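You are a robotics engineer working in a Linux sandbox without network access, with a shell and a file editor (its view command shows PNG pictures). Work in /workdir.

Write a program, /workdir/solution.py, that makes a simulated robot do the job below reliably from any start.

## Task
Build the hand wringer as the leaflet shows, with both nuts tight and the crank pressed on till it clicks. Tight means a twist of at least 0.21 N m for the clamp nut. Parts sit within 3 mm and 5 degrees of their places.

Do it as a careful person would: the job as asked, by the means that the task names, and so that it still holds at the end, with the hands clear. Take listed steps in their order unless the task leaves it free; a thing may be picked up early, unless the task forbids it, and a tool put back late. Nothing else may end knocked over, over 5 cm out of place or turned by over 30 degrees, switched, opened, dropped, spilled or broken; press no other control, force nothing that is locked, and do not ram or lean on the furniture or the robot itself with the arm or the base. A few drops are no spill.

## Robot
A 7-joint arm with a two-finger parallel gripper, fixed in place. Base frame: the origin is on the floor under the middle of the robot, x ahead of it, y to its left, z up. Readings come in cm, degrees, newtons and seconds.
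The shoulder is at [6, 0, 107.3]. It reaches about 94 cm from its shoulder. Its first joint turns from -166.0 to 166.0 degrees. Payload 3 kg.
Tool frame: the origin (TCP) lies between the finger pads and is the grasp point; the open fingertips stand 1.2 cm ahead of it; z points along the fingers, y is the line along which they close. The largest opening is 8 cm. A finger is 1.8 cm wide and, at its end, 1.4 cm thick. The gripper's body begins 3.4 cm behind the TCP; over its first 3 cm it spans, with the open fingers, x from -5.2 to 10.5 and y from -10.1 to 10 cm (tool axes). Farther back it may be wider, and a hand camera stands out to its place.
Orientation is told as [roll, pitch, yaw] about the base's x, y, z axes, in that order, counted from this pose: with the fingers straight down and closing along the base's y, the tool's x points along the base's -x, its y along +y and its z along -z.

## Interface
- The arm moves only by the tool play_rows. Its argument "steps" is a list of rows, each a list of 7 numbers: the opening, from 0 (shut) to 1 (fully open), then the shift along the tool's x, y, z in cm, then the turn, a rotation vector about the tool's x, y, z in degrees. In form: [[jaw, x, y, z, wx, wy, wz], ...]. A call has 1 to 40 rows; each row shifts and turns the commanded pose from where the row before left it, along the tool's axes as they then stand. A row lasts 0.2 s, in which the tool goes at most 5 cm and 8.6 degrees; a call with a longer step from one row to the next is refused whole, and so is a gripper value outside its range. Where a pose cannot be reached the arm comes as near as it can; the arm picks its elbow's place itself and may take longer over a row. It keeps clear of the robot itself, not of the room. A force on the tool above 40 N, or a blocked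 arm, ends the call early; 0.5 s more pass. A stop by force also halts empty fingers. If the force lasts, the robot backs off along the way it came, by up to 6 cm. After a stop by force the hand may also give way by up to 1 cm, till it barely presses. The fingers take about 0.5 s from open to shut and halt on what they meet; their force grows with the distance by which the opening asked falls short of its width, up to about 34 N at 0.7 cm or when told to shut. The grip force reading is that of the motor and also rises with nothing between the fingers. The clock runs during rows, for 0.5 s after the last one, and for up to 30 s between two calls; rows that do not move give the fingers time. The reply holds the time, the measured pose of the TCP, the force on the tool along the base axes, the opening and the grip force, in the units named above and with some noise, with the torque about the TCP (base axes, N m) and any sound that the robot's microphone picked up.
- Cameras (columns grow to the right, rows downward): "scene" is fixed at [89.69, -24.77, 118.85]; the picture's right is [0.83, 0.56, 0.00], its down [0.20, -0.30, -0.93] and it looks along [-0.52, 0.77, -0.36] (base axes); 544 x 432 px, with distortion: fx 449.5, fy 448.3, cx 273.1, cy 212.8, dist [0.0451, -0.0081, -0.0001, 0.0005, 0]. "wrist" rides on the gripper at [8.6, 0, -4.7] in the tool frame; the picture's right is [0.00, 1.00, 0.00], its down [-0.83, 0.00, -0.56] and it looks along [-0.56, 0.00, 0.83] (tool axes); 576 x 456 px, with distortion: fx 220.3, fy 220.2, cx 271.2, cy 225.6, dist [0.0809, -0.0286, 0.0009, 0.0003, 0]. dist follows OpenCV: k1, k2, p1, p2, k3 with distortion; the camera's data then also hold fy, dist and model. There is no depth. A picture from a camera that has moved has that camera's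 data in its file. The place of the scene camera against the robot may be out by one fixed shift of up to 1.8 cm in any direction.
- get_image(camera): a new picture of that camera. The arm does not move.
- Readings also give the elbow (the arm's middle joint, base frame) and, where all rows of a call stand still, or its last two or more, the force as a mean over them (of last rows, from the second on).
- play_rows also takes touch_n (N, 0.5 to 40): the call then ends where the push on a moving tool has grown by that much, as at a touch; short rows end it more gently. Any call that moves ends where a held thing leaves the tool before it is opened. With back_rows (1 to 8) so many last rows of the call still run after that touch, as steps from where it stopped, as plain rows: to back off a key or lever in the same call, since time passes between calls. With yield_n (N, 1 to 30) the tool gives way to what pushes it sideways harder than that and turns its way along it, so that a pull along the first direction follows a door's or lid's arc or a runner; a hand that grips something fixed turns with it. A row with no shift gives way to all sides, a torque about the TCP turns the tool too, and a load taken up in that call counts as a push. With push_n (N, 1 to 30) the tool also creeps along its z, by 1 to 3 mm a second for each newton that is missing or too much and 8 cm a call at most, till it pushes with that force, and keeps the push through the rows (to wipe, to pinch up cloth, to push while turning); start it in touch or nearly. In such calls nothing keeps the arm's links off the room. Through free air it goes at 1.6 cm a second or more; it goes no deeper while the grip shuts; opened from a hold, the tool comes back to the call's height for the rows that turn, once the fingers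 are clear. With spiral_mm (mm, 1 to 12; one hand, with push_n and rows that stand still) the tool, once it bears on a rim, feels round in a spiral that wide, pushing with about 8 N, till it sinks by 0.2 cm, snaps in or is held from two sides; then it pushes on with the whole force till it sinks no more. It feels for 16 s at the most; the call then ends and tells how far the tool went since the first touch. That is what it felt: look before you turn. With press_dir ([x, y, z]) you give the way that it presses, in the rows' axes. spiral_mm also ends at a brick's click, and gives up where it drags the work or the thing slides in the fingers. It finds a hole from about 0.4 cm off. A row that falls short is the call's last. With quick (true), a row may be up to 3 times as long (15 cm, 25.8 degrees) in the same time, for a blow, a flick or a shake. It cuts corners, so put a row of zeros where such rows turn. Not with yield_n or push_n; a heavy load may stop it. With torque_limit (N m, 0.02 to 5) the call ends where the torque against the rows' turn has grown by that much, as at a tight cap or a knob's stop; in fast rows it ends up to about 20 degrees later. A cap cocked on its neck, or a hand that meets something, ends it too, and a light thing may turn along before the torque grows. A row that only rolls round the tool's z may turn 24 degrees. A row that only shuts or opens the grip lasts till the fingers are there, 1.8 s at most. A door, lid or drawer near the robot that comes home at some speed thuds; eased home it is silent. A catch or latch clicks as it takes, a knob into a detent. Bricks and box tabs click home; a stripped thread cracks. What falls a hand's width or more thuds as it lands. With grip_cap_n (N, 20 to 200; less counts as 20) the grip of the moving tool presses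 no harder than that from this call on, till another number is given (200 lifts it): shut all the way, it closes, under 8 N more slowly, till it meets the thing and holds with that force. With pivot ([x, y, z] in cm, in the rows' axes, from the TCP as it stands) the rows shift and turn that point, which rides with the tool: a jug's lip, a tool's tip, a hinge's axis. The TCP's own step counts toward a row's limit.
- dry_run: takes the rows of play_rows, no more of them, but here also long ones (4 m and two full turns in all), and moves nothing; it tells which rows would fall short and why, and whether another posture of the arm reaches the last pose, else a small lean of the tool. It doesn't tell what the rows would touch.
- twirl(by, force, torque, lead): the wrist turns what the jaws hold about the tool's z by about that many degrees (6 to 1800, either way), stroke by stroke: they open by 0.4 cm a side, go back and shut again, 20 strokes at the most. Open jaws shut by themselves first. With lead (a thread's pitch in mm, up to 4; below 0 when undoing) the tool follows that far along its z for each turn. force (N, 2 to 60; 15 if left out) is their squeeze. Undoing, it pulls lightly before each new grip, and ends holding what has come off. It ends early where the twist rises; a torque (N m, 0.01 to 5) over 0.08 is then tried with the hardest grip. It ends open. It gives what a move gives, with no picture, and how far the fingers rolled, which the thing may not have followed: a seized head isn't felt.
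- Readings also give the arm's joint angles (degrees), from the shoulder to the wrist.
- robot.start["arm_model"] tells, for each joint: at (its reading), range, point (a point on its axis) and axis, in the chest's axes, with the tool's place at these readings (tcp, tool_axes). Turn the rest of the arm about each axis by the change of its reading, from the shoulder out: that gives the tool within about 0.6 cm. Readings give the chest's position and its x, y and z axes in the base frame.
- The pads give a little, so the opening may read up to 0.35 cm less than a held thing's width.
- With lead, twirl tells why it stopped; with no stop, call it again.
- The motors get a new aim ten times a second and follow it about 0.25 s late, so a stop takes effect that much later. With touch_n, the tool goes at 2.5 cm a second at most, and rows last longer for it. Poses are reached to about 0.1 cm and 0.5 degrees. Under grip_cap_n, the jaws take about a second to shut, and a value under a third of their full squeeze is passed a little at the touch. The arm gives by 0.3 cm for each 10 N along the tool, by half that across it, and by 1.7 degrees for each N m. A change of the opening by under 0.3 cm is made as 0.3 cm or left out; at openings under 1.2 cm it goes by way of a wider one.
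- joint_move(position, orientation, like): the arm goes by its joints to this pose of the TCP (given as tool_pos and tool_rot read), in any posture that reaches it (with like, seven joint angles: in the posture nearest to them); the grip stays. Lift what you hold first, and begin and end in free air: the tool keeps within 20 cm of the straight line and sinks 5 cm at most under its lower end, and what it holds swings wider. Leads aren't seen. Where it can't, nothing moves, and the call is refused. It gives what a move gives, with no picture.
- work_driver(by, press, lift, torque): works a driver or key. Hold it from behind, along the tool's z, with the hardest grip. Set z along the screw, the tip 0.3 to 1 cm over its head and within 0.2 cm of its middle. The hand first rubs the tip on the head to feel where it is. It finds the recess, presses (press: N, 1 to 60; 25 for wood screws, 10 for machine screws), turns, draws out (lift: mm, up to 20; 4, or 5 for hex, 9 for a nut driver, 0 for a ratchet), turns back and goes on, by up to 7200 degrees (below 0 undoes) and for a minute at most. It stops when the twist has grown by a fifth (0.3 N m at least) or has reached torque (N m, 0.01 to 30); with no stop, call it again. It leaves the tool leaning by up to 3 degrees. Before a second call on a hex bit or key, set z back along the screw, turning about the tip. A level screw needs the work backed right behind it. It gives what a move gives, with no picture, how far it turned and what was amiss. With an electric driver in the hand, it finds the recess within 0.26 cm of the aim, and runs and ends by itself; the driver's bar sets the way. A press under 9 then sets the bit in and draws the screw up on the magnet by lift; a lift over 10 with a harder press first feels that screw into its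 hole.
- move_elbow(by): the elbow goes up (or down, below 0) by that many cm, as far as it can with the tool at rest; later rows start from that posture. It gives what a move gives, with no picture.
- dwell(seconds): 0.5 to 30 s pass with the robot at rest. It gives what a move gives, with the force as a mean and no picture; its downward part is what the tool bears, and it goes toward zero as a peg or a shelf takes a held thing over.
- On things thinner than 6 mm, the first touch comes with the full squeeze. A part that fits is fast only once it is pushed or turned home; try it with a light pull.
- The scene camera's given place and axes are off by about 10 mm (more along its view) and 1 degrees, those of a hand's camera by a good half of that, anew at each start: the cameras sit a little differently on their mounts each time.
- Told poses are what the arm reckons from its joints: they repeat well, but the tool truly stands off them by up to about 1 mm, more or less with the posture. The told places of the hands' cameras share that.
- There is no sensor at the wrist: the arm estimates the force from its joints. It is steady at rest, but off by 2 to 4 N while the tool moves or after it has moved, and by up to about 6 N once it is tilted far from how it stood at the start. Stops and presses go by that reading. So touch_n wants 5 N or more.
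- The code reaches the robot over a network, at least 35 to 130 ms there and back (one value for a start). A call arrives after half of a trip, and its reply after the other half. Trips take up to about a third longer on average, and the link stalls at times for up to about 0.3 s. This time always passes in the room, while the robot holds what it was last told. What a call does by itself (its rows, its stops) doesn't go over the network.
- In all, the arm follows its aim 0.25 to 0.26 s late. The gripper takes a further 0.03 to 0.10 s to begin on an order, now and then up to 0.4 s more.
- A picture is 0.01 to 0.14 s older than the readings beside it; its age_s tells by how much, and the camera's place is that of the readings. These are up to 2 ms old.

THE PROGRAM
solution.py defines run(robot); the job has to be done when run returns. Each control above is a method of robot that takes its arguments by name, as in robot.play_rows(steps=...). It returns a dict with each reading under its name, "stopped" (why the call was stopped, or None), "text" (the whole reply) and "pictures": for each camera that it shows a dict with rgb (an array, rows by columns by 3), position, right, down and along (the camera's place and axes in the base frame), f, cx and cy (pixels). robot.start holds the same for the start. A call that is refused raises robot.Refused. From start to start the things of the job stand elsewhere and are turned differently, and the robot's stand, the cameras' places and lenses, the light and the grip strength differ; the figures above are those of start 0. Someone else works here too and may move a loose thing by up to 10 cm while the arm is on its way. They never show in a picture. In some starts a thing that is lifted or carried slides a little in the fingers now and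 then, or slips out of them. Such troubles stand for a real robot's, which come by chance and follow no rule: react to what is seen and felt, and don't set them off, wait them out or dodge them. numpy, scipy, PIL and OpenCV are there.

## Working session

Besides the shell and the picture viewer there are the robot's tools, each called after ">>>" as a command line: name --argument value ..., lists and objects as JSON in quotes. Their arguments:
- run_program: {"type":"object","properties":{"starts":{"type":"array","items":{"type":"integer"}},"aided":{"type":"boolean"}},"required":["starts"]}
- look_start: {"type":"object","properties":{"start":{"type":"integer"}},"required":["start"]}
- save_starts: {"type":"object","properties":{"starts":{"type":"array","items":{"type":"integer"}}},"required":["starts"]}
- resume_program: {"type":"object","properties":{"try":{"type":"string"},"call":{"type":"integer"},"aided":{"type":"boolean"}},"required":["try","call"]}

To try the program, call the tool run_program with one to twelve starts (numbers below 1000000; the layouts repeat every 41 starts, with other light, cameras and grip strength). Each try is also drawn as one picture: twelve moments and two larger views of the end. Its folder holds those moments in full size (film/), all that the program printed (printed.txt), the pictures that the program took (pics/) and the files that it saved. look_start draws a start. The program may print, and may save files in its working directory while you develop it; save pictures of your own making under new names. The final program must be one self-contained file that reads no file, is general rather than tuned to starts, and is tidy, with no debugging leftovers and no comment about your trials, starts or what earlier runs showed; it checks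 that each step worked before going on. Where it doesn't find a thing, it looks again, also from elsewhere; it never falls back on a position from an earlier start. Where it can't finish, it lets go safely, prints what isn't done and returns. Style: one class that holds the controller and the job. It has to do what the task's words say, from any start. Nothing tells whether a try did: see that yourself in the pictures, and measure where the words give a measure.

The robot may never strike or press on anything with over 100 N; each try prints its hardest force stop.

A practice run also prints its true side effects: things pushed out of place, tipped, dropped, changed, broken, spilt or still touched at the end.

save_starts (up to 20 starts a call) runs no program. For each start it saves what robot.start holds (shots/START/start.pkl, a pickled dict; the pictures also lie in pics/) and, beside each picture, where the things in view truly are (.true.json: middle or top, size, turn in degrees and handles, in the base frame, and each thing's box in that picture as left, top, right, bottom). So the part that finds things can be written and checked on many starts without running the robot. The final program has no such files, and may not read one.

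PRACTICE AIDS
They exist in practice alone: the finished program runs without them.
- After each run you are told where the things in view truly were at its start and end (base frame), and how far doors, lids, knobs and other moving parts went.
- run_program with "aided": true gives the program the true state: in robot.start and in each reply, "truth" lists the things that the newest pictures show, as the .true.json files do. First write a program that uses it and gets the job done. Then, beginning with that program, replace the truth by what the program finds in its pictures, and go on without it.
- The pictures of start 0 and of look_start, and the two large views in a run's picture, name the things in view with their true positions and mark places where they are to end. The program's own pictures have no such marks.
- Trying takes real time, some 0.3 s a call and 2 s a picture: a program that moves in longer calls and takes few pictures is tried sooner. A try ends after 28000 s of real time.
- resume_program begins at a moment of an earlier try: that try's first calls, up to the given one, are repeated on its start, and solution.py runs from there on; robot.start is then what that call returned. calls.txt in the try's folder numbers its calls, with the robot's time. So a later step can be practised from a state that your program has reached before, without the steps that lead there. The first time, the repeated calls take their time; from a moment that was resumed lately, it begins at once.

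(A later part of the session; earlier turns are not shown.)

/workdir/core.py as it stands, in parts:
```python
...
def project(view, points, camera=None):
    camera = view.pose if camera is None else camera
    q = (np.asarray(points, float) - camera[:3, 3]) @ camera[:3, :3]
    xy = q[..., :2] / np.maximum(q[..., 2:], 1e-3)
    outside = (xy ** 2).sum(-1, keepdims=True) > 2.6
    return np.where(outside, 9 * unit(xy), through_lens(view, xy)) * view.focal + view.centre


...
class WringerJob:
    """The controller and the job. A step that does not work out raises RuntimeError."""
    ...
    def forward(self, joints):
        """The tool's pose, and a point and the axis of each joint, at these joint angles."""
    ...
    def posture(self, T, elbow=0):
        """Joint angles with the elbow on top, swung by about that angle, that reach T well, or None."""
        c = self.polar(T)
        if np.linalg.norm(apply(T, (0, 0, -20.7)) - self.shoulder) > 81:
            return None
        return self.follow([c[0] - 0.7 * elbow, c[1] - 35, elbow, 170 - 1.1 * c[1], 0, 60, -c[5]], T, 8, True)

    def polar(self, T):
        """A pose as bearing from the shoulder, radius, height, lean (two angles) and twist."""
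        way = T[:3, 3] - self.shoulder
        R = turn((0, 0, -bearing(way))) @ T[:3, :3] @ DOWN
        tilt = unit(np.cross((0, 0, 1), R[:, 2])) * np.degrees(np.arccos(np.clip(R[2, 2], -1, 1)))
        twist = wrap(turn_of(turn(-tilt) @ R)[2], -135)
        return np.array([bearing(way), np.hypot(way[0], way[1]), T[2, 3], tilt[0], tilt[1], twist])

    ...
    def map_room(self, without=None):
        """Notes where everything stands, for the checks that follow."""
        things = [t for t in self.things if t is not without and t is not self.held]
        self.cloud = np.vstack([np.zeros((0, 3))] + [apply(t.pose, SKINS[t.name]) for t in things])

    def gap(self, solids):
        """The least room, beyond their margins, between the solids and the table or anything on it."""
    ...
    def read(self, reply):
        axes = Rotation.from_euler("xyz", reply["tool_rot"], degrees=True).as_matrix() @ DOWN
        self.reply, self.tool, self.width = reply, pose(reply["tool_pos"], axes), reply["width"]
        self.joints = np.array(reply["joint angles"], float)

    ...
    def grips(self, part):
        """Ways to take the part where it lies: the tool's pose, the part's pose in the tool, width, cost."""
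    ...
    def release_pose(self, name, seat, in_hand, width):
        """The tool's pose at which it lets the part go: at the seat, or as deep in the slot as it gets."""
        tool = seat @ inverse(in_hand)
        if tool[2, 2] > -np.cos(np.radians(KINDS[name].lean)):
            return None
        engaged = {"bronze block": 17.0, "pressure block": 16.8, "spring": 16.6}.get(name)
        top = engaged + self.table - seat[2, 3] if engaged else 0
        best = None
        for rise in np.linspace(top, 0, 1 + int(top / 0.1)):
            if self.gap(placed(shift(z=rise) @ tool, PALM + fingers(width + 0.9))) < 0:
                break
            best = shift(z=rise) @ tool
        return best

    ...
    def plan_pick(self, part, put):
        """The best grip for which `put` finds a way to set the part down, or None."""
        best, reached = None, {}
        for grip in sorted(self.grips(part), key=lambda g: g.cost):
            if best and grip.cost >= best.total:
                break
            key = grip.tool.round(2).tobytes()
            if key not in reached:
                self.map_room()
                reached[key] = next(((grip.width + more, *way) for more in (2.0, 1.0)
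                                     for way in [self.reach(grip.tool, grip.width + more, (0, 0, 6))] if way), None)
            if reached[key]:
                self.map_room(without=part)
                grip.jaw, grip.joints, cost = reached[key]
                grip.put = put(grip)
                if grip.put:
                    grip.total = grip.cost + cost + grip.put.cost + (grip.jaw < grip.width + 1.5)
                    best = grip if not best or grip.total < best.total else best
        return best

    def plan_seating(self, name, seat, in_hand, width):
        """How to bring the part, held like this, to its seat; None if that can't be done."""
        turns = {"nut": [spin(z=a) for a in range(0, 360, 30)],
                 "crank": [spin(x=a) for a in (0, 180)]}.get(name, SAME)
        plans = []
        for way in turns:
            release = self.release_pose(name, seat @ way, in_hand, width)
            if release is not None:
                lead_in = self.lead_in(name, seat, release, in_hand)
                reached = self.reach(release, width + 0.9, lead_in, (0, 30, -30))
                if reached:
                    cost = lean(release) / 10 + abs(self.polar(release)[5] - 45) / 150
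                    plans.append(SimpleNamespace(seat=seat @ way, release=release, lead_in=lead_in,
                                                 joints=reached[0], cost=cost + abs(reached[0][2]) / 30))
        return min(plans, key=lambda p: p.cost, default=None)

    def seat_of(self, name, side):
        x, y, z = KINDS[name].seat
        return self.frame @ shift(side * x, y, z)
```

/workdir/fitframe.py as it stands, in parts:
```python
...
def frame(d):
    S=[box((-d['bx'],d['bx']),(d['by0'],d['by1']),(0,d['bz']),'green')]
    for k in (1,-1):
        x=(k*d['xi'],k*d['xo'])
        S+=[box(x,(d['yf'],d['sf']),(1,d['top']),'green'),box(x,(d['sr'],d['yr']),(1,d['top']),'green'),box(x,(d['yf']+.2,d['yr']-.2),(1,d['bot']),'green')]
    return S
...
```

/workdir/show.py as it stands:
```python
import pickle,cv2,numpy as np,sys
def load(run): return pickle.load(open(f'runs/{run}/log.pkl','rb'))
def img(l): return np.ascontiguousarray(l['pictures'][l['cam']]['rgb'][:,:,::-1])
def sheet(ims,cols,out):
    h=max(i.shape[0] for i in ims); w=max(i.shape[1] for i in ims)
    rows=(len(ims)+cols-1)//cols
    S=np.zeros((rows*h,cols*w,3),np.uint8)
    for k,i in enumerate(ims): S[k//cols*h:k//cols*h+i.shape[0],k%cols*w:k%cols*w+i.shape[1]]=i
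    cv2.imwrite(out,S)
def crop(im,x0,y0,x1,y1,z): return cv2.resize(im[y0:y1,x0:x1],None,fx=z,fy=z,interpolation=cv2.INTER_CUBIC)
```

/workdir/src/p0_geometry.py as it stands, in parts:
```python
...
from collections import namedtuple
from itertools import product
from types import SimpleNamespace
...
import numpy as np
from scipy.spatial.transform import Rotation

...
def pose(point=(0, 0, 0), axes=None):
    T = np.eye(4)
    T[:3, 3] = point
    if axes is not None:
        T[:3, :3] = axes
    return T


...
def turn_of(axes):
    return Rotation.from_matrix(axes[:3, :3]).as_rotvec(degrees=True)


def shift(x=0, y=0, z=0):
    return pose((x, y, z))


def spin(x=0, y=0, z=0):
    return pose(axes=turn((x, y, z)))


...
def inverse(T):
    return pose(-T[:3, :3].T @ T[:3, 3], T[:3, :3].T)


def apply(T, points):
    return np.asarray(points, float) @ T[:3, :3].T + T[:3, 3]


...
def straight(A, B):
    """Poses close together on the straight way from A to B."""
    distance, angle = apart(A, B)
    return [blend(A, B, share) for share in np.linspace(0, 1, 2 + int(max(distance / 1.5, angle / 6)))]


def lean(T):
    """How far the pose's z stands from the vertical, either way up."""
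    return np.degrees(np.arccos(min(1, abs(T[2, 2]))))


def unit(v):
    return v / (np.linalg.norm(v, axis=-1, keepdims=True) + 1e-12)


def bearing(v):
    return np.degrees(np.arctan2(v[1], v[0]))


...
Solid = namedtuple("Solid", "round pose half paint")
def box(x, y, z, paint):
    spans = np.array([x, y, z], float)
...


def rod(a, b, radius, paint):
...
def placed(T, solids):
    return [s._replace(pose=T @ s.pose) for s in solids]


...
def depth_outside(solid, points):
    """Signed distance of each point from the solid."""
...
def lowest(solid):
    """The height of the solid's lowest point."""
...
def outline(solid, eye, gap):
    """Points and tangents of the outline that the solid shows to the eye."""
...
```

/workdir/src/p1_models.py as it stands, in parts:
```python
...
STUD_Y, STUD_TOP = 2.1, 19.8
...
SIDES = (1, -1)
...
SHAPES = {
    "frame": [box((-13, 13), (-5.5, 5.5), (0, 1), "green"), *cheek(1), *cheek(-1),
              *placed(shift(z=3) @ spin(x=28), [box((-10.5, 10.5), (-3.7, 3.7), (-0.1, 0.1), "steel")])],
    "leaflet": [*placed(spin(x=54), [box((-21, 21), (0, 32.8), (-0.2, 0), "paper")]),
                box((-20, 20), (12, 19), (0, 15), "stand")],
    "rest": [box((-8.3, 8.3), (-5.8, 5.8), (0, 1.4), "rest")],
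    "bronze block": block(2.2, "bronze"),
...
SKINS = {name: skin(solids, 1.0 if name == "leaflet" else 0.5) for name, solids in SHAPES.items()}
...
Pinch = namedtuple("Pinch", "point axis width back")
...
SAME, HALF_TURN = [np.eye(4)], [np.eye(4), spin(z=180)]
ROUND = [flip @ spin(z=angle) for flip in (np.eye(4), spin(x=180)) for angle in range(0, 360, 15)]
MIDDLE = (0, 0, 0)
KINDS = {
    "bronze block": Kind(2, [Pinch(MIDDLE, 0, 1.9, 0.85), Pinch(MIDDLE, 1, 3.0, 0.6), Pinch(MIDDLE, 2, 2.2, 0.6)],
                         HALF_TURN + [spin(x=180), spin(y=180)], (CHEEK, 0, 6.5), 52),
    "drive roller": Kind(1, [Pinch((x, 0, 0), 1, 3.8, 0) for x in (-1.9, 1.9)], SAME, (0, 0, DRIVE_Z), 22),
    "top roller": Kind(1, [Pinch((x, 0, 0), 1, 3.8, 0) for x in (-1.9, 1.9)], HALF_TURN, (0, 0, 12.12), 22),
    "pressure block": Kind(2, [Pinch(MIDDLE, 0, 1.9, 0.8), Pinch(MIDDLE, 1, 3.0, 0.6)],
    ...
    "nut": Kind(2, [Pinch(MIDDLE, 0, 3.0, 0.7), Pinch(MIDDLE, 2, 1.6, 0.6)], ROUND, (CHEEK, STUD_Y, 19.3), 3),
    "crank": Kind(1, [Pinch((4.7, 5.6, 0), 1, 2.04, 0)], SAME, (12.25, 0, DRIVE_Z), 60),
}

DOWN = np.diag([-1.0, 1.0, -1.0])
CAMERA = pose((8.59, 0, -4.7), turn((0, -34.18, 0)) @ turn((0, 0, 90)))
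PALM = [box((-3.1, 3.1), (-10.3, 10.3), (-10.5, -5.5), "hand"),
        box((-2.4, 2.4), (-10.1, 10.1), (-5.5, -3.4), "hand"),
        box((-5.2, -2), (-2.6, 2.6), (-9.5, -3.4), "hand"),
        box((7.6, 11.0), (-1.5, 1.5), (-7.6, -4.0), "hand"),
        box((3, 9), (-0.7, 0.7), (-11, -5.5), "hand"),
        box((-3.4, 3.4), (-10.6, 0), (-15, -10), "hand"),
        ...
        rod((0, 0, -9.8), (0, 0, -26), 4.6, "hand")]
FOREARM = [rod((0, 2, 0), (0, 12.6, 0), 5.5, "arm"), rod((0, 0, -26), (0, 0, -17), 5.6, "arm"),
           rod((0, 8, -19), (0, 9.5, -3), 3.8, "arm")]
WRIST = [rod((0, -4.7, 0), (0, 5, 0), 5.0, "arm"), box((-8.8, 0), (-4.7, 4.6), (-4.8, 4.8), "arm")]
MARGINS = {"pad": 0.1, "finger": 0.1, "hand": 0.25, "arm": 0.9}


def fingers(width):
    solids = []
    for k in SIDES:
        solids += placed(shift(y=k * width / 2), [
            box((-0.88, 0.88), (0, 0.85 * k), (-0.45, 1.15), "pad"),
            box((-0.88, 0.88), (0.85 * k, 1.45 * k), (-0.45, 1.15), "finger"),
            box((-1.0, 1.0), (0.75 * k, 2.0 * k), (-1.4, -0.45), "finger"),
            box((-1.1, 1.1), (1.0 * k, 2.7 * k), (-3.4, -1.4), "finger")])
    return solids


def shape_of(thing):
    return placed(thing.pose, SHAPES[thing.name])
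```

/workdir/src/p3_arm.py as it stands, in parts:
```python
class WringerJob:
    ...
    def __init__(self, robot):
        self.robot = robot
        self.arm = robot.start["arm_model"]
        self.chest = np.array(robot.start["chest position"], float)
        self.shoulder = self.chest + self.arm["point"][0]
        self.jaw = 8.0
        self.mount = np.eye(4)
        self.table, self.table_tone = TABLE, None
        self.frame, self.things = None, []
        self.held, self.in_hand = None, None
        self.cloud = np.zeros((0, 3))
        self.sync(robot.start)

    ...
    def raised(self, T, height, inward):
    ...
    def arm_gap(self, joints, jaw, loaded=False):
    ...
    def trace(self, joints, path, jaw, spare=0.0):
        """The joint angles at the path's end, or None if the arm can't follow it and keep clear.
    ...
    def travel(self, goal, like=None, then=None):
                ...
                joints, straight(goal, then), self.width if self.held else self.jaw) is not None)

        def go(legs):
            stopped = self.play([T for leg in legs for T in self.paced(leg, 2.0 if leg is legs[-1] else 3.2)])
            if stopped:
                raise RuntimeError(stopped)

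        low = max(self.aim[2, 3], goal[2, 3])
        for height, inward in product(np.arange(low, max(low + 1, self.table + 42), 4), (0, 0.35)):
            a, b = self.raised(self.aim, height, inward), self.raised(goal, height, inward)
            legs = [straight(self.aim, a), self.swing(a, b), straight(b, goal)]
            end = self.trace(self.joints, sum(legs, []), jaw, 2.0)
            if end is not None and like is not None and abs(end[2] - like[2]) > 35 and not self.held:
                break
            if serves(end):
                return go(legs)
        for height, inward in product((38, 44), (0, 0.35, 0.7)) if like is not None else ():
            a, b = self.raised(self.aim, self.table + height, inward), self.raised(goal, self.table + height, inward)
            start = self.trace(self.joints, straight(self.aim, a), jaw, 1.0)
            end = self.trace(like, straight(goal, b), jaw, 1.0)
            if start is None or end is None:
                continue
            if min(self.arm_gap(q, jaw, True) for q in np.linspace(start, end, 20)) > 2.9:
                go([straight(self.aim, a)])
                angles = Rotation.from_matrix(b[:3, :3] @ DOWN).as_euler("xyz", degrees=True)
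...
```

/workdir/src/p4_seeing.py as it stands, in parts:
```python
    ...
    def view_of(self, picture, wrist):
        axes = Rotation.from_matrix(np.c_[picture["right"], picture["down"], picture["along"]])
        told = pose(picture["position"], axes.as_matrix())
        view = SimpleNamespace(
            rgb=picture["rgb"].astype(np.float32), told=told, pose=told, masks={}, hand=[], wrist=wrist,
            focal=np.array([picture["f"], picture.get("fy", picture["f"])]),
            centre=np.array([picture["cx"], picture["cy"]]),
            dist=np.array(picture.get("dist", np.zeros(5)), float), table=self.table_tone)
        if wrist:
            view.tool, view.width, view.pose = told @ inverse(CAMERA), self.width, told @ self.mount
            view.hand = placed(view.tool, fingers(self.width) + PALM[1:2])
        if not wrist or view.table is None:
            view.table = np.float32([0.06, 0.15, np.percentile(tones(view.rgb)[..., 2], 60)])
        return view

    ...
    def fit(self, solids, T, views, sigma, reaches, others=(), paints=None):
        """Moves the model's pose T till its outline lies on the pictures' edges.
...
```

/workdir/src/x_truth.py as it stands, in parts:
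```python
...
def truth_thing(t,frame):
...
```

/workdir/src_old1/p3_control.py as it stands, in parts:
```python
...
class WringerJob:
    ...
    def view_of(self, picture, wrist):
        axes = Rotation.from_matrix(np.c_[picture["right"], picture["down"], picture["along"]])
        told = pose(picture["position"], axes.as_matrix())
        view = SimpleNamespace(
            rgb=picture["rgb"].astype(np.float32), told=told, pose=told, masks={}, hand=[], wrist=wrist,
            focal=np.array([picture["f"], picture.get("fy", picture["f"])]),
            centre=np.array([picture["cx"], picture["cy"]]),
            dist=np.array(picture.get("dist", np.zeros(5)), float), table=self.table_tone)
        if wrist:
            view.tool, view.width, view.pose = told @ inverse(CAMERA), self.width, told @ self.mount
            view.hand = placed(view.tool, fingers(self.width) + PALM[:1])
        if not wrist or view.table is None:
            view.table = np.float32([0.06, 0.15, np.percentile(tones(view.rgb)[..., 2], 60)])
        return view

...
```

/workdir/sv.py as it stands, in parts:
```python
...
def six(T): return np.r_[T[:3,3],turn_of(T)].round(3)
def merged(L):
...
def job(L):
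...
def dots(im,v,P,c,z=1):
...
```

```bash
cd /workdir && cat > plandbg.py <<'EOF'
from sv import *
exec(open('src/x_truth.py').read())
STEPS=[('bronze block',-1),('bronze block',1),('drive roller',1),('top roller',1),('pressure block',-1),('pressure block',1),('spring',-1),('spring',1),('beam',1),('nut',-1),('nut',1),('crank',1)]
def worst(j,solids):
    b=(9,)
    for i,s in enumerate(solids):
        g=lowest(s)-j.table-MARGINS.get(s.paint,0)
        if g<b[0]: b=(round(g,2),i,'table')
        for t in j.things:
            g=depth_outside(s,apply(t.pose,SKINS[t.name])).min()-MARGINS.get(s.paint,0)
            if g<b[0]: b=(round(g,2),i,t.name)
    return b
def links(j,q):
    tool,points,axes=j.forward(q); S=[]
    for axis,link in ((axes[4],FOREARM),(axes[6],WRIST)): S+=placed(pose(points[5],np.c_[np.cross(axes[5],axis),axes[5],axis]),link)
    return S
for a in sys.argv[1:]:
    st,k=map(int,a.split(':'))
    L=load('009_start%d'%st); j=job(L); j.frame[2,3]=74; j.table=74
    j.things=[SimpleNamespace(name='frame',pose=j.frame,loose=False)]+[truth_thing(t,j.frame) for t in merged(L)]
    for name,side in STEPS[:k]:
        p=[t for t in j.things if t.name==name and t.loose][0]; p.pose=j.seat_of(name,side); p.loose=False
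    name,side=STEPS[k]; part=[t for t in j.things if t.name==name and t.loose][0]
    print(a,name,six(inverse(j.frame)@part.pose).round(),'leaflet',six(inverse(j.frame)@[t for t in j.things if t.name=='leaflet'][0].pose).round())
    R={}
    for g in j.grips(part):
        key=g.tool.round(1).tobytes()
        if key in R: continue
        j.map_room(); h=j.gap(placed(g.tool,PALM+fingers(g.width+1))); R[key]=(h,g)
    for h,g in sorted(R.values(),key=lambda x:-min(x[0],0)+x[1].cost/50)[:4]:
        arms=[]
        for e in (0,55,-55):
            q=j.posture(g.tool,e); arms.append(None if q is None else worst(j,links(j,q)))
        print('   lean %.0f twist %.0f'%(lean(g.tool),j.polar(g.tool)[5]),worst(j,placed(g.tool,PALM+fingers(g.width+1))),arms)
EOF
python3 plandbg.py 14:2 24:2 0:11 3:11 16:4 19:5 1:6 6:0 39:1 39:9 11:5 4:10 2>&1 | sed 's/np.float64//g'
```

```text
14:2 drive roller [  2. -13.   3.   0.   0.   1.] leaflet [-7. 19.  0.  0.  0. -8.]
   lean 0 twist -105 ((-0.05), 15, 'top roller') [((7.32), 4, 'frame'), None, ((7.28), 0, 'frame')]
   lean 0 twist 75 ((-0.05), 11, 'top roller') [((7.32), 4, 'frame'), ((5.82), 4, 'frame'), ((7.28), 0, 'frame')]
   lean 0 twist -109 ((-0.05), 15, 'top roller') [((8.91), 4, 'frame'), None, ((8.32), 0, 'frame')]
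   lean 0 twist 71 ((-0.05), 11, 'top roller') [((8.92), 4, 'frame'), ((7.64), 4, 'frame'), ((8.32), 0, 'frame')]
24:2 drive roller [-11. -10.   3.   0.  -0. -10.] leaflet [ -1.  20.   0.   0.  -0. -11.]
   lean 8 twist -129 ((-0.04), 8, 'rest') [None, None, ((4.96), 4, 'frame')]
   lean 8 twist 51 ((-0.04), 8, 'rest') [((7.01), 4, 'frame'), ((5.35), 4, 'frame'), ((4.96), 4, 'frame')]
   lean 16 twist 51 ((-0.11), 9, 'rest') [((6.25), 4, 'frame'), ((7.19), 3, 'frame'), ((5.11), 4, 'frame')]
   lean 16 twist -129 ((-0.26), 2, 'drive roller') [((6.24), 4, 'frame'), None, ((5.11), 4, 'frame')]
0:11 crank [-24.  -1.   1.   0.   0. -11.] leaflet [-2. 19.  0.  0.  0. 10.]
   lean 0 twist -123 ((0.12), 13, 'table') [None, None, ((0.28), 4, 'beam')]
   lean 8 twist -123 ((0.12), 13, 'table') [None, None, ((2.06), 4, 'beam')]
   lean 16 twist -123 ((0.12), 13, 'table') [None, None, None]
   lean 24 twist -123 ((0.12), 13, 'table') [None, None, None]
3:11 crank [-27.   7.   1.   0.  -0. -32.] leaflet [ 2. 18.  0.  0. -0.  6.]
   lean 0 twist 213 ((0.12), 13, 'table') [None, ((-3.73), 3, 'nut'), None]
   lean 8 twist 213 ((0.12), 13, 'table') [None, ((-5.23), 3, 'nut'), None]
   lean 8 twist 213 ((-0.09), 1, 'leaflet') [None, ((-0.95), 3, 'nut'), None]
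   lean 16 twist 213 ((-0.34), 1, 'leaflet') [None, ((1.98), 3, 'nut'), None]
16:4 pressure block [ -1.   9.   1.  -0.  -0. 100.] leaflet [ 1. 17.  0. -0. -0. -1.]
   lean 32 twist -3 ((-0.01), 3, 'top roller') [((2.63), 0, 'frame'), ((2.34), 0, 'frame'), ((1.53), 2, 'frame')]
   lean 40 twist -3 ((0.12), 13, 'table') [None, None, None]
   lean 8 twist 177 ((-0.11), 3, 'leaflet') [((-2.23), 0, 'frame'), ((1.08), 3, 'frame'), None]
   lean 0 twist 177 ((-0.15), 2, 'frame') [((-1.44), 0, 'frame'), ((-1.18), 3, 'frame'), None]
19:5 pressure block [ 9.  8.  1.  0. -0.  7.] leaflet [11. 18.  0.  0. -0. -3.]
   lean 16 twist 190 ((-0.22), 3, 'leaflet') [((-0.89), 3, 'frame'), ((-1.43), 0, 'frame'), None]
   lean 8 twist 190 ((-0.41), 2, 'frame') [((-2.25), 3, 'frame'), ((-2.23), 3, 'frame'), None]
   lean 40 twist 10 ((-0.89), 3, 'frame') [((6.06), 4, 'leaflet'), ((4.37), 4, 'leaflet'), ((2.67), 2, 'frame')]
   lean 48 twist -79 ((-0.97), 0, 'drive roller') [((3.03), 0, 'frame'), ((1.58), 0, 'frame'), ((3.56), 0, 'frame')]
1:6 spring [ 14.   1.   1.   0.  -0. -38.] leaflet [ -5.  15.   0.   0.  -0. -12.]
   lean 48 twist 222 ((-0.54), 3, 'frame') [None, ((0.89), 3, 'spring'), None]
   lean 48 twist 222 ((-0.54), 3, 'frame') [None, ((0.89), 3, 'spring'), None]
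   lean 48 twist -19 ((-0.57), 3, 'top roller') [None, None, None]
   lean 40 twist -19 ((-0.64), 3, 'pressure block') [None, None, None]
6:0 bronze block [  6. -25.   1.   0.  -0.  95.] leaflet [ 6. 19.  0.  0. -0. 13.]
   lean 0 twist -80 ((0.4), 8, 'bronze block') [None, None, None]
   lean 0 twist 100 ((0.4), 12, 'bronze block') [None, None, None]
   lean 0 twist 10 ((0.4), 12, 'bronze block') [None, None, None]
   lean 0 twist 190 ((0.4), 12, 'bronze block') [None, None, None]
39:1 bronze block [  24.    6.    1.    0.   -0. -171.] leaflet [-7. 17.  0. -0. -0. -1.]
   lean 0 twist 42 ((0.4), 12, 'bronze block') [((-3.42), 0, 'frame'), ((-2.4), 0, 'frame'), ((-2.26), 0, 'frame')]
   lean 0 twist 222 ((0.4), 12, 'bronze block') [None, None, None]
   lean 0 twist 132 ((0.4), 12, 'bronze block') [((-3.66), 0, 'frame'), ((-2.42), 0, 'frame'), ((-2.44), 0, 'frame')]
   lean 0 twist -48 ((0.4), 12, 'bronze block') [((-3.67), 0, 'frame'), ((-2.41), 0, 'frame'), ((-2.44), 0, 'frame')]
39:9 nut [ 3. 11.  1. -0. -0. 19.] leaflet [-7. 17.  0. -0. -0. -1.]
   lean 8 twist 216 ((0.13), 8, 'table') [None, ((-3.95), 0, 'beam'), None]
   lean 8 twist -24 ((0.08), 1, 'leaflet') [((-1.4), 3, 'beam'), ((-1.58), 3, 'beam'), ((-1.18), 3, 'beam')]
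   lean 8 twist 186 ((0.13), 8, 'table') [((-4.03), 0, 'beam'), ((-4.36), 0, 'beam'), None]
   lean 8 twist 201 ((0.13), 8, 'table') [None, ((-4.2), 0, 'beam'), None]
11:5 pressure block [16. -0.  1.  0. -0. 77.] leaflet [-10.  19.   0.   0.   0. -17.]
   lean 48 twist -122 ((-0.21), 3, 'top roller') [((7.7), 0, 'frame'), ((7.26), 0, 'frame'), ((7.14), 0, 'frame')]
   lean 24 twist 58 ((-0.63), 2, 'drive roller') [((0.96), 0, 'frame'), ((8.01), 4, 'frame'), ((0.47), 0, 'frame')]
   lean 48 twist -32 ((-0.93), 1, 'frame') [((1.55), 0, 'frame'), ((2.19), 0, 'frame'), ((2.14), 2, 'frame')]
   lean 32 twist 58 ((-1.03), 3, 'table') [((1.96), 0, 'frame'), ((8.22), 3, 'table'), ((1.96), 0, 'frame')]
4:10 nut [-5. 13.  1.  0.  0. 11.] leaflet [-8. 19.  0.  0.  0. -4.]
   lean 0 twist -62 ((0.25), 8, 'table') [None, None, None]
   lean 0 twist 13 ((0.25), 8, 'table') [None, None, None]
   lean 0 twist 28 ((0.2), 0, 'frame') [None, None, None]
   lean 0 twist 118 ((0.25), 8, 'table') [None, None, None]
```

```bash
cd /workdir && python3 - <<'EOF'
p='src/p1_models.py'; s=open(p).read()
old=s[s.index("PALM = ["):s.index("FOREARM =")]
new='''PALM = [box((-2.0, 2.0), (-10.1, 10.0), (-6.4, -3.4), "hand"),
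        box((-2.5, 2.5), (-10.4, 10.1), (-10.4, -6.4), "hand"),
        box((-5.2, -2), (-2.1, 2.1), (-8.2, -3.5), "hand"),
        *placed(CAMERA, [box((-1.3, 1.3), (-1.25, 1.25), (-2.1, 0.1), "hand")]),
        rod((8.8, 0, -6), (2.5, 0, -9.5), 0.6, "hand"),
        box((-3.0, 3.0), (-10.4, 0), (-14.5, -10.4), "hand"),
        box((-1.0, 1.0), (0, 9.5), (-12.8, -10.4), "hand"),
        rod((0, 0, -8), (0, 0, -10), 3.3, "hand"),
        rod((0, 0, -10), (0, 0, -26), 4.5, "hand")]
'''
s=s.replace(old,new)
old=s[s.index("def fingers("):s.index("def shape_of")]
new='''@lru_cache
def fingers(width):
    solids = []
    for k in SIDES:
        solids += placed(shift(y=k * width / 2), [
            box((-0.88, 0.88), (0, 0.85 * k), (-0.45, 1.15), "pad"),
            box((-0.88, 0.88), (0.85 * k, 1.42 * k), (-0.45, 1.15), "finger"),
            *placed(shift(0, 1.42 * k, -0.45) @ spin(x=26 * k), [box((-1, 1), (-0.9 * k, 0), (-2.7, 0), "finger")]),
            box((-1.05, 1.05), (1.2 * k, 2.65 * k), (-3.4, -2.8), "finger")])
    return solids


'''
s=s.replace(old,new)
open(p,'w').write(s)
p='src/p0_geometry.py'; s=open(p).read()
s=s.replace("from itertools import product","from functools import lru_cache\nfrom itertools import product")
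s=s.replace("    return Rotation.from_matrix(axes[:3, :3]).as_rotvec(degrees=True)","    return np.degrees(cv2.Rodrigues(axes[:3, :3])[0][:, 0])")
s=s.replace("    return [s._replace(pose=T @ s.pose) for s in solids]","    return [Solid(s.round, T @ s.pose, s.half, s.paint) for s in solids]")
open(p,'w').write(s)
p='src/p4_seeing.py'; s=open(p).read(); s=s.replace("PALM[1:2]","PALM[:1]"); open(p,'w').write(s)
EOF
./mk.sh x_lib.py x_truth.py; cat > armfit.py <<'EOF'
from sv import *
L=load('013_start3')
class R: start=L['start']
j=WringerJob(R)
ims=[]
for k in (0,1,4,5):
    l,(q,T)=L['pics'][k],L['Q'][k]
    v=j.view_of(l['pictures']['scene'],False)
    F=shift(60.03,9.99,74)@spin(z=-90)
    F2,qq=j.fit(SHAPES['frame'],F,[v],(2,2,2,1,1,1),(10,6,4,2))
    v.pose=F@inverse(F2)@v.pose
    z=4; im=cv2.resize(img(l),None,fx=z,fy=z,interpolation=cv2.INTER_CUBIC)
    for s in placed(T,PALM+fingers(8)): dots(im,v,outline(s,v.pose[:3,3],0.3)[0],(255,0,255),z)
    u=(project(v,apply(T,(0,0,-6)))*z).astype(int); im=cv2.copyMakeBorder(im,500,500,500,500,0)
    ims.append(im[u[1]+150:u[1]+850,u[0]+70:u[0]+930])
sheet(ims,2,'pics/a.png')
EOF
python3 armfit.py
```

```text
(no output)
```

View /workdir/pics/a.png

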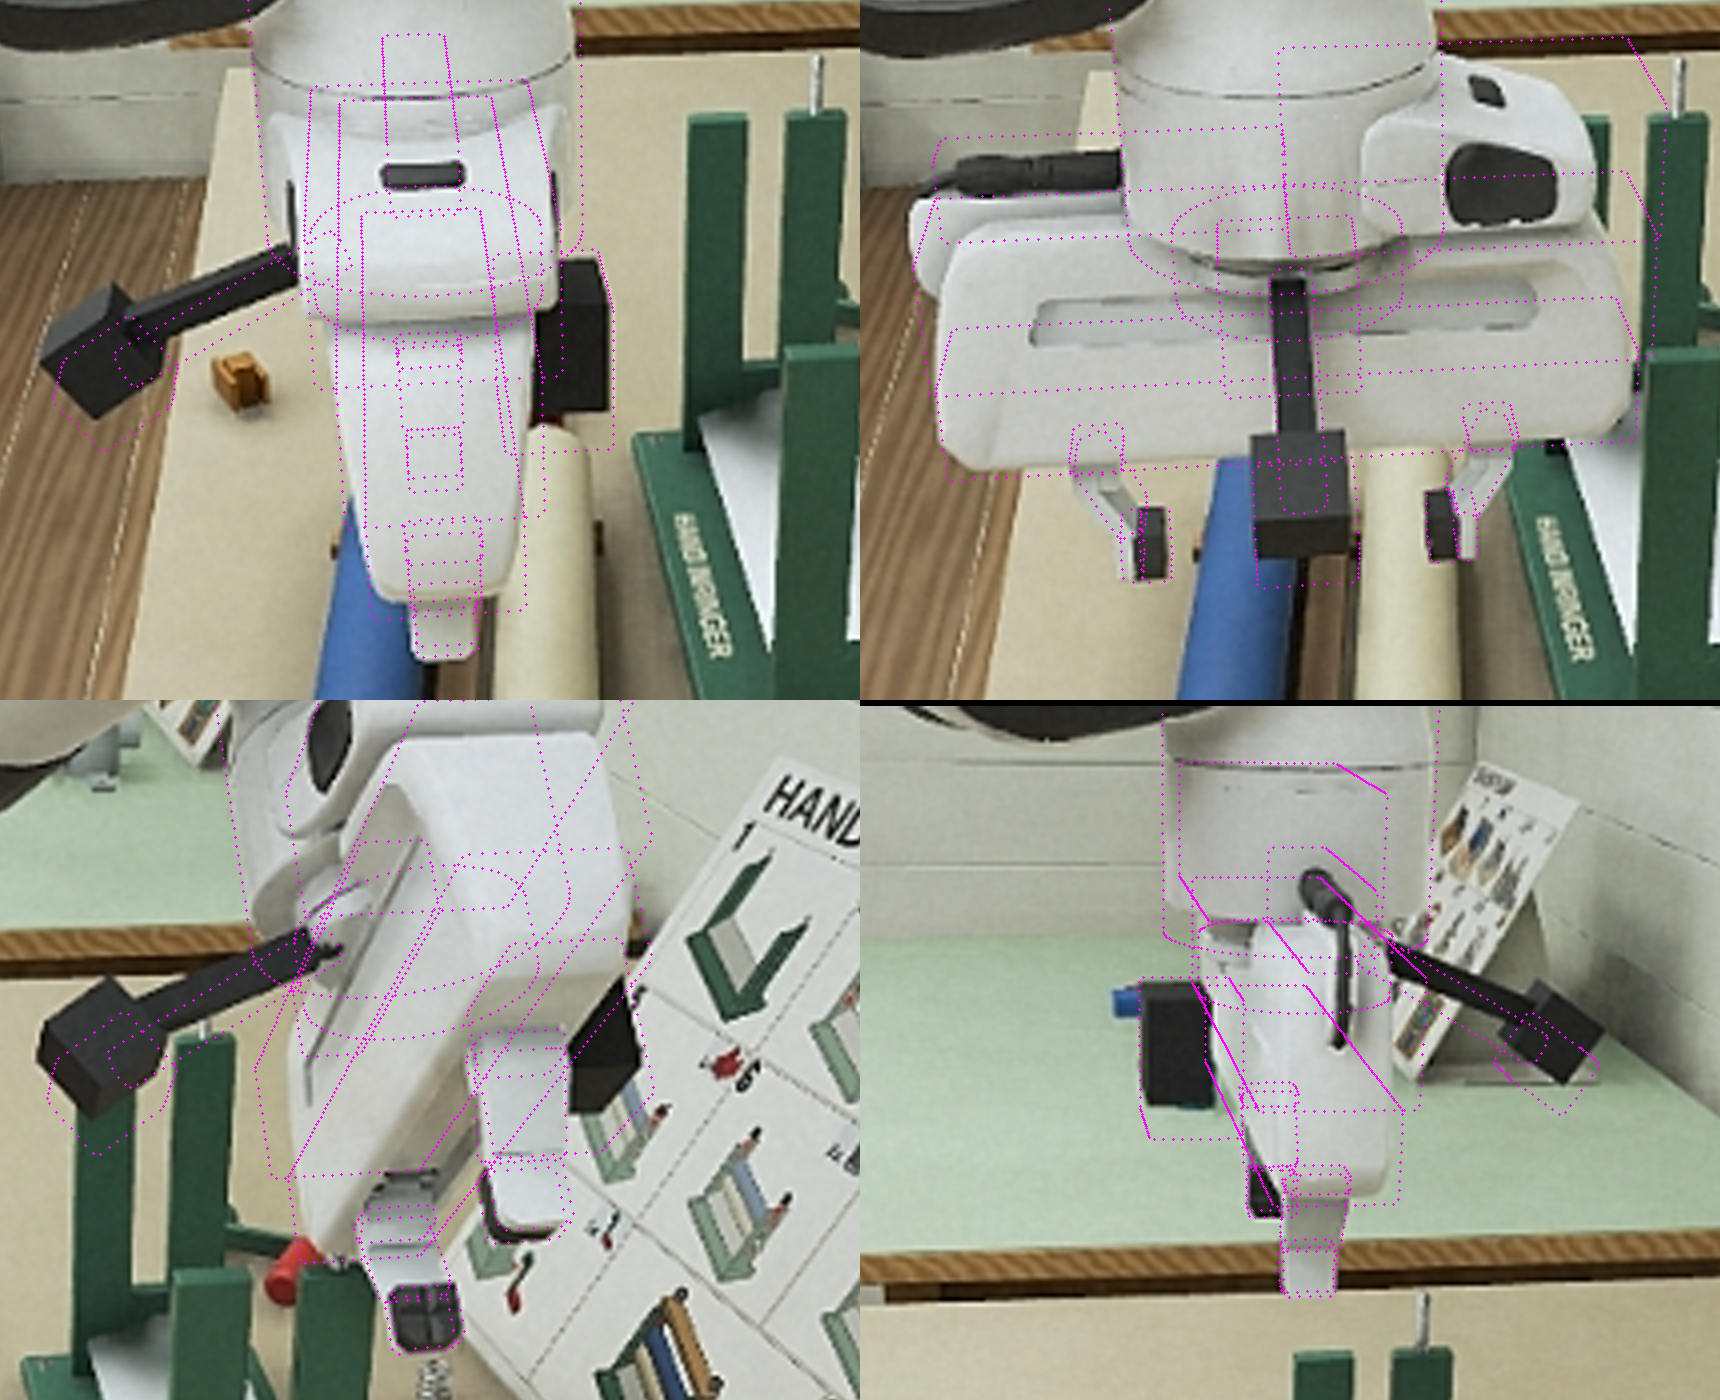

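```bash
cd /workdir && python3 - <<'EOF'
p='src/p1_models.py'; s=open(p).read()
old=s[s.index("PALM = ["):s.index("FOREARM =")]
new='''PALM = [box((-1.9, 1.9), (-10.1, 10.0), (-6.4, -3.4), "hand"),
        box((-2.4, 2.4), (-10.2, 10.1), (-10.4, -6.4), "hand"),
        box((-5.2, -2), (-2.1, 2.1), (-8.2, -4.4), "hand"),
        *placed(CAMERA, [box((-1.3, 1.3), (-1.25, 1.25), (-3.1, -0.7), "hand")]),
        rod((9, 0, -6.9), (2.5, 0, -10), 0.65, "hand"),
        box((-3.2, 3.2), (-9.2, 0), (-14.5, -10.4), "hand"),
        box((-1.2, 1.2), (0, 10.8), (-12.5, -8), "hand"),
        rod((0, 0, -8), (0, 0, -10), 3.3, "hand"),
        rod((0, 0, -10), (0, 0, -26), 4.5, "hand")]
'''
s=s.replace(old,new)
s=s.replace("for x in (-1.9, 1.9)], SAME","for x in ROLLER_GRIPS], SAME").replace("for x in (-1.9, 1.9)], HALF","for x in ROLLER_GRIPS], HALF")
s=s.replace("MIDDLE = (0, 0, 0)\n","MIDDLE, ROLLER_GRIPS = (0, 0, 0), (-1.8, 1.8, -3.2, 3.2, -4.6, 4.6)\n")
s=s.replace("Pinch((4.7, 5.6, 0), 1, 2.04, 0)]","Pinch((4.7, 5.6, 0), 1, 2.04, 0), Pinch((1.93, 2.9, 0), 0, 0.5, 0.3)]")
s=s.replace('''"rest": [box((-8.3, 8.3), (-5.8, 5.8), (0, 1.4), "rest")],''','''"rest": [box((-8.3, 8.3), (-0.7, 0.7), (0, 0.8), "rest"),
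             *[box((6.6 * k, 8.3 * k), (-5.8, 5.8), (0, 1.4), "rest") for k in SIDES]],''')
open(p,'w').write(s)
EOF
cat > src/p5_grasps.py <<'EOF'

    # ------------------------------------------------------------ choosing grips

    def grips(self, part):
        """Ways to take the part where it lies, the plainest first."""
        kind, found = KINDS[part.name], []
        stances = [part.pose @ twin for twin in kind.twins]
        upmost = max(stance[2, 2] for stance in stances)
        for stance, pinch, sign in product(stances, kind.pinches, SIDES):
            closing = sign * stance[:3, pinch.axis]
            if abs(closing[2]) > 0.2 or stance[2, 2] < upmost - 0.6 or (sign < 0 and kind.twins is ROUND):
                continue
            across = unit(np.cross(closing, (0, 0, -1)))
            upright = pose(apply(stance, pinch.point), np.c_[across, closing, np.cross(across, closing)])
            for tilt in range(-49, 50, 7):
                tool = upright @ spin(y=tilt) @ shift(z=-pinch.back)
                tips = min(map(lowest, placed(tool, fingers(pinch.width + 2))))
                tool = shift(z=max(0, self.table + 0.22 - tips)) @ tool
                cost = abs(tilt) / 7 + abs(pinch.point[0]) / 3 + abs(self.polar(tool)[5] - 45) / 200
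                found.append(SimpleNamespace(tool=tool, in_hand=inverse(tool) @ stance, width=pinch.width, cost=cost))
        return sorted(found, key=lambda grip: grip.cost)

    def reach(self, T, jaw, lead_in):
        """A posture from which the tool goes straight to T, clear of everything, from `lead_in` off.

        Gives its joint angles and a cost for a swung elbow and tight room, or None."""
        if self.gap(placed(T, PALM + fingers(jaw))) < 0:
            return None
        before = shift(*lead_in) @ T
        for elbow in (0, 30, -30, 60, -60):
            joints = self.posture(T, elbow)
            if joints is not None and self.arm_gap(joints, jaw) >= 0:
                joints = self.trace(joints, straight(T, before), jaw)
                ways_out = (straight(before, self.raised(before, self.table + 38, inward)) for inward in INWARD)
                if joints is not None and any(self.trace(joints, way, jaw, 1.0) is not None for way in ways_out):
                    return joints, abs(elbow) / 20 + 2 * max(0, 1 - self.gap(placed(T, PALM)))
        return None

    def plan_pick(self, part, put):
        """The best grip for which `put` finds a way to set the part down, or None."""
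        best, reached = None, {}
        for grip in self.grips(part):
            if best and grip.cost > best.total - best.put.cost - 0.5:
                break
            key = grip.tool.round(2).tobytes()
            if key not in reached:
                self.map_room()
                ways = ((grip.width + more, self.reach(grip.tool, grip.width + more, HOVER)) for more in (2, 1.3, 0.7))
                reached[key] = next(((jaw, *way) for jaw, way in ways if way), None)
            if reached[key]:
                self.map_room(without=part)
                grip.jaw, grip.joints, cost = reached[key]
                grip.put = put(grip)
                if grip.put:
                    grip.total = grip.cost + cost + grip.put.cost + (grip.width + 2 - grip.jaw) / 2
                    best = grip if not best or grip.total < best.total else best
        return best

    def release_pose(self, name, seat, in_hand, width):
        """The tool's pose at which it lets the part go: at the seat, or as deep in the slot as it gets."""
        tool = seat @ inverse(in_hand)
        if tool[2, 2] > -np.cos(np.radians(KINDS[name].lean)):
            return None
        engaged = {"bronze block": 17.0, "pressure block": 16.8, "spring": 16.6}.get(name)
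        top = engaged + self.table - seat[2, 3] if engaged else 0
        best = None
        for rise in np.linspace(top, 0, 1 + int(top / 0.1)):
            if self.gap(placed(shift(z=rise) @ tool, PALM + fingers(width + 0.8))) < 0:
                break
            best = shift(z=rise) @ tool
        return best

    def plan_seating(self, name, seat, in_hand, width):
        """How to bring the part, held like this, to its seat; None if that can't be done."""
        turns = {"nut": [spin(z=a) for a in range(0, 360, 30)],
                 "crank": [spin(x=a) for a in (0, 180)]}.get(name, SAME)
        seats = sorted((seat @ way for way in turns), key=lambda T: abs(self.polar(T @ inverse(in_hand))[5] - 20))
        for seat in seats:
            release = self.release_pose(name, seat, in_hand, width)
            if release is not None:
                bottom = min(map(lowest, placed(release @ in_hand, SHAPES[name])))
                lead_in = 4 * seat[:3, 0] if name == "crank" else (0, 0, self.table + STUD_TOP + 0.7 - bottom)
                reached = self.reach(release, width + 0.8, lead_in)
                if reached:
                    cost = reached[1] + lean(release) / 10 + abs(self.polar(release)[5] - 20) / 100
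                    return SimpleNamespace(goal=seat, release=release, before=shift(*lead_in) @ release,
                                           joints=reached[0], cost=cost)
        return None

    def open_spots(self, part):
        """Places on the table with room all round, within the ground that the kit covered."""
        self.map_room(without=part)
        size = np.linalg.norm(SKINS[part.name][:, :2], axis=1).max()
        ticks = np.arange(-44, 45, 2.0)
        spots = apply(self.frame, [(x, y, 0) for x in ticks for y in ticks])[:, :2]
        inside = np.array([cv2.pointPolygonTest(self.ground, tuple(spot), True) for spot in spots])
        spots = spots[inside > min(size, 4) - 2]
        tall = self.cloud[:, 2] > self.table + 5
        high, low = (cKDTree(points[:, :2]).query(spots)[0] for points in (self.cloud[tall], self.cloud))
        way = spots - self.shoulder[:2]
        radius, ahead = np.linalg.norm(way, axis=1), np.linalg.norm(self.frame[:2, 3] - self.shoulder[:2])
        cost = (np.maximum(0, 14 - high) + 2 * np.maximum(0, size + 5 - low) + np.maximum(0, radius - ahead)
                + np.maximum(0, np.abs(radius - 53) - 11) + 0.03 * np.linalg.norm(spots - part.pose[:2, 3], axis=1))
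        chosen = []
        for i in np.argsort(cost):
            if low[i] > min(size, 4) + 1.5 and all(np.linalg.norm(spots[i] - spot) > 5 for spot in chosen):
                chosen.append(spots[i])
        return chosen[:5]

    def plan_setting_down(self, name, spots, stance, in_hand, width):
        """How to set the part down in that stance on one of the spots; None if that can't be done."""
        rear = bearing(self.frame[:3, 1])
        if (stance @ inverse(in_hand))[2, 2] > -np.cos(np.radians(52)):
            return None
        for rank, spot in enumerate(spots):
            for yaw in (0, 180, 30, -30, 210, 150, 60, -60, 90, -90):
                goal = shift(*spot) @ spin(z=rear - 90 + yaw) @ stance
                goal[2, 3] += self.table - min(map(lowest, placed(goal, SHAPES[name])))
                release = goal @ inverse(in_hand)
                free = self.gap(placed(shift(z=1) @ goal, SHAPES[name])) > 0.9
                reached = free and self.reach(shift(z=0.1) @ release, width + 1, HOVER)
                if reached and reached[1] < 2:
                    return SimpleNamespace(goal=goal, release=release, before=shift(*HOVER) @ release,
                                           joints=reached[0], cost=reached[1] + rank + lean(release) / 20)
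        return None

    def plan_move(self, part):
        """A grip with which the part gets to an open spot, as upright as it can be made in one go."""
        spots = self.open_spots(part)
        for stance in (np.eye(4), spin(x=90), spin(x=-90)):
            grip = self.plan_pick(part, lambda g: self.plan_setting_down(part.name, spots, stance, g.in_hand, g.width))
            if grip:
                return grip
        return None

    def seat_of(self, name, side):
        x, y, z = KINDS[name].seat
        return self.frame @ shift(side * x, y, z)
EOF
python3 - <<'EOF'
p='/workdir/src/p1_models.py'; s=open(p).read()
s=s.replace('''MARGINS = {''','''HOVER, INWARD = (0, 0, 6), (0, 0.35, 0.7)
MARGINS = {''')
s=s.replace('''DOWN = np.diag''','''STEPS = [(name, side) for name, kind in KINDS.items() for side in SIDES[:kind.count]]

DOWN = np.diag''')
open(p,'w').write(s)
p='/workdir/src/p0_geometry.py'; s=open(p).read()
s=s.replace("from scipy.spatial.transform","from scipy.spatial import cKDTree\nfrom scipy.spatial.transform")
open(p,'w').write(s)
p='/workdir/src/p3_arm.py'; s=open(p).read()
s=s.replace("product((38, 44), (0, 0.35, 0.7))","product((38, 44), INWARD)").replace("self.table + 42), 4), (0, 0.35))","self.table + 42), 4), INWARD)")
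s=s.replace("self.cloud = np.zeros((0, 3))\n        self.sync","self.cloud, self.ground = np.zeros((0, 3)), None\n        self.sync")
open(p,'w').write(s)
EOF
./mk.sh x_lib.py x_truth.py
cat > plantest.py <<'EOF'
from sv import *
import time
exec(open('src/x_truth.py').read())
for run in sys.argv[1:]:
    L=load(run); j=job(L); j.frame[2,3]=74; j.table=74
    j.things=[SimpleNamespace(name='frame',pose=j.frame,loose=False)]+[truth_thing(t,j.frame) for t in merged(L)]
    j.map_room(); j.ground=cv2.convexHull(j.cloud[j.cloud[:,2]<76.5,:2].astype(np.float32))
    out=[]; t0=time.time(); start={id(t):(t.pose,t.loose) for t in j.things}
    def mv(part):
        g=j.plan_move(part)
        return g and '%.0f/%.0f>%s'%(lean(g.tool),g.joints[2],apply(inverse(j.frame),g.put.goal[:3,3])[:2].round())
    for name,side in STEPS:
        c=[t for t in j.things if t.name==name and t.loose]
        if not c: out.append(name[:4]+':missing'); continue
        part=c[0]; seat=j.seat_of(name,side); t=time.time()
        g=j.plan_pick(part,lambda g:j.plan_seating(name,seat,g.in_hand,g.width))
        xy=apply(inverse(j.frame),part.pose[:3,3])[:2].round()
        if g: out.append('%s:%.0f/%.0f'%(name[:3],lean(g.tool),g.joints[2])); part.pose=g.put.goal
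        else:
            m=mv(part); tag='RELOC'
            if not m:
                now={id(t):t.pose for t in j.things}
                for t in j.things:
                    if t.name!='bronze block': t.pose=start[id(t)][0]
                m=mv(part); tag='EARLY'
                for t in j.things: t.pose=now[id(t)]
            out.append('%s:%s%s r%.0f'%(name[:3],tag+m if m else 'FAIL',xy,j.polar(part.pose)[1])); part.pose=seat
        part.loose=False
    print(run,'%.0fs'%(time.time()-t0),' '.join(out),flush=True)
EOF
(OMP_NUM_THREADS=1 python3 plantest.py 009_start{0,1,3,4,6,11} & OMP_NUM_THREADS=1 python3 plantest.py 009_start{14,16,19,24,35,39}; wait)
```

```text
009_start14 28s bro:35/4 bro:0/0 dri:0/0 top:0/0 pre:0/-0 pre:0/0 spr:0/32 spr:0/0 bea:0/-0 nut:RELOC28/31>[34. -4.][26. 20.] r86 nut:0/0 cra:FAIL[-22.   7.] r84
009_start16 24s bro:0/0 bro:0/-0 dri:0/-0 top:0/0 pre:RELOC7/33>[26. -8.][-1.  9.] r66 pre:0/0 spr:0/0 spr:0/-0 bea:0/0 nut:0/0 nut:0/-0 cra:RELOC28/2>[ 26. -12.][-25.   0.] r69
009_start19 17s bro:21/1 bro:0/-0 dri:0/-0 top:0/-0 pre:0/-0 pre:42/0 spr:0/35 spr:14/-0 bea:0/-0 nut:0/-0 nut:0/-0 cra:0/-0
009_start0 76s bro:0/0 bro:0/0 dri:0/0 top:0/0 pre:FAIL[-16.  10.] r79 pre:7/-1 spr:7/-32 spr:0/64 bea:0/0 nut:RELOC21/-0>[28. -6.][15. 11.] r77 nut:0/0 cra:EARLY0/-32>[-28. -20.][-24.  -1.] r73
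009_start24 31s bro:0/0 bro:0/0 dri:0/-67 top:0/0 pre:EARLY7/63>[26. -6.][-7. 10.] r75 pre:14/-2 spr:0/34 spr:0/0 bea:0/0 nut:0/0 nut:0/0 cra:RELOC0/-62>[28. -4.][-26.   2.] r77
009_start1 35s bro:0/-0 bro:0/-0 dri:0/-0 top:0/-0 pre:0/-0 pre:0/-0 spr:EARLY28/-1>[26. -4.][14.  1.] r67 spr:0/-0 bea:7/-0 nut:0/0 nut:0/33 cra:RELOC28/-63>[-26. -12.][-22.  -4.] r69
009_start35 32s bro:0/-0 bro:0/-0 dri:0/-0 top:0/-0 pre:RELOC14/-0>[28. -0.][ 2. 12.] r69 pre:0/0 spr:21/-33 spr:0/-0 bea:0/-0 nut:0/-0 nut:0/65 cra:RELOC0/-63>[28. -4.][-21.   7.] r72
009_start3 61s bro:0/0 bro:0/0 dri:0/0 top:0/0 pre:0/0 pre:0/0 spr:14/-0 spr:7/-1 bea:0/0 nut:RELOC21/0>[-14. -18.][ 3. 12.] r66 nut:RELOC28/-0>[-14. -18.][ 9. 10.] r64 cra:RELOC0/0>[-26. -14.][-27.   7.] r71
009_start39 83s bro:7/4 bro:FAIL[24.  6.] r78 dri:0/-0 top:0/-0 pre:0/0 pre:28/-0 spr:0/0 spr:7/-0 bea:0/-0 nut:EARLY0/-32>[-18. -16.][ 3. 11.] r74 nut:EARLY0/-63>[ 24. -18.][ 9. 10.] r76 cra:RELOC0/0>[-28.  -4.][-23.  -4.] r56
009_start4 76s bro:49/29 bro:0/0 dri:0/0 top:0/0 pre:0/0 pre:0/0 spr:0/63 spr:0/0 bea:14/0 nut:RELOC21/-1>[26. -8.][22. 11.] r80 nut:FAIL[-5. 13.] r84 cra:FAIL[-22.   8.] r85
009_start6 33s bro:FAIL[  6. -25.] r25 bro:0/0 dri:0/0 top:0/-0 pre:0/0 pre:7/-34 spr:0/-66 spr:7/-17 bea:0/0 nut:0/37 nut:0/0 cra:RELOC0/-35>[-26. -12.][-24.  -1.] r57
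009_start11 23s bro:0/-0 bro:0/-0 dri:0/0 top:0/0 pre:28/7 pre:49/-1 spr:0/-0 spr:21/-0 bea:0/-0 nut:0/34 nut:RELOC28/-0>[26.  8.][7. 9.] r69 cra:FAIL[-29.   4.] r86
```

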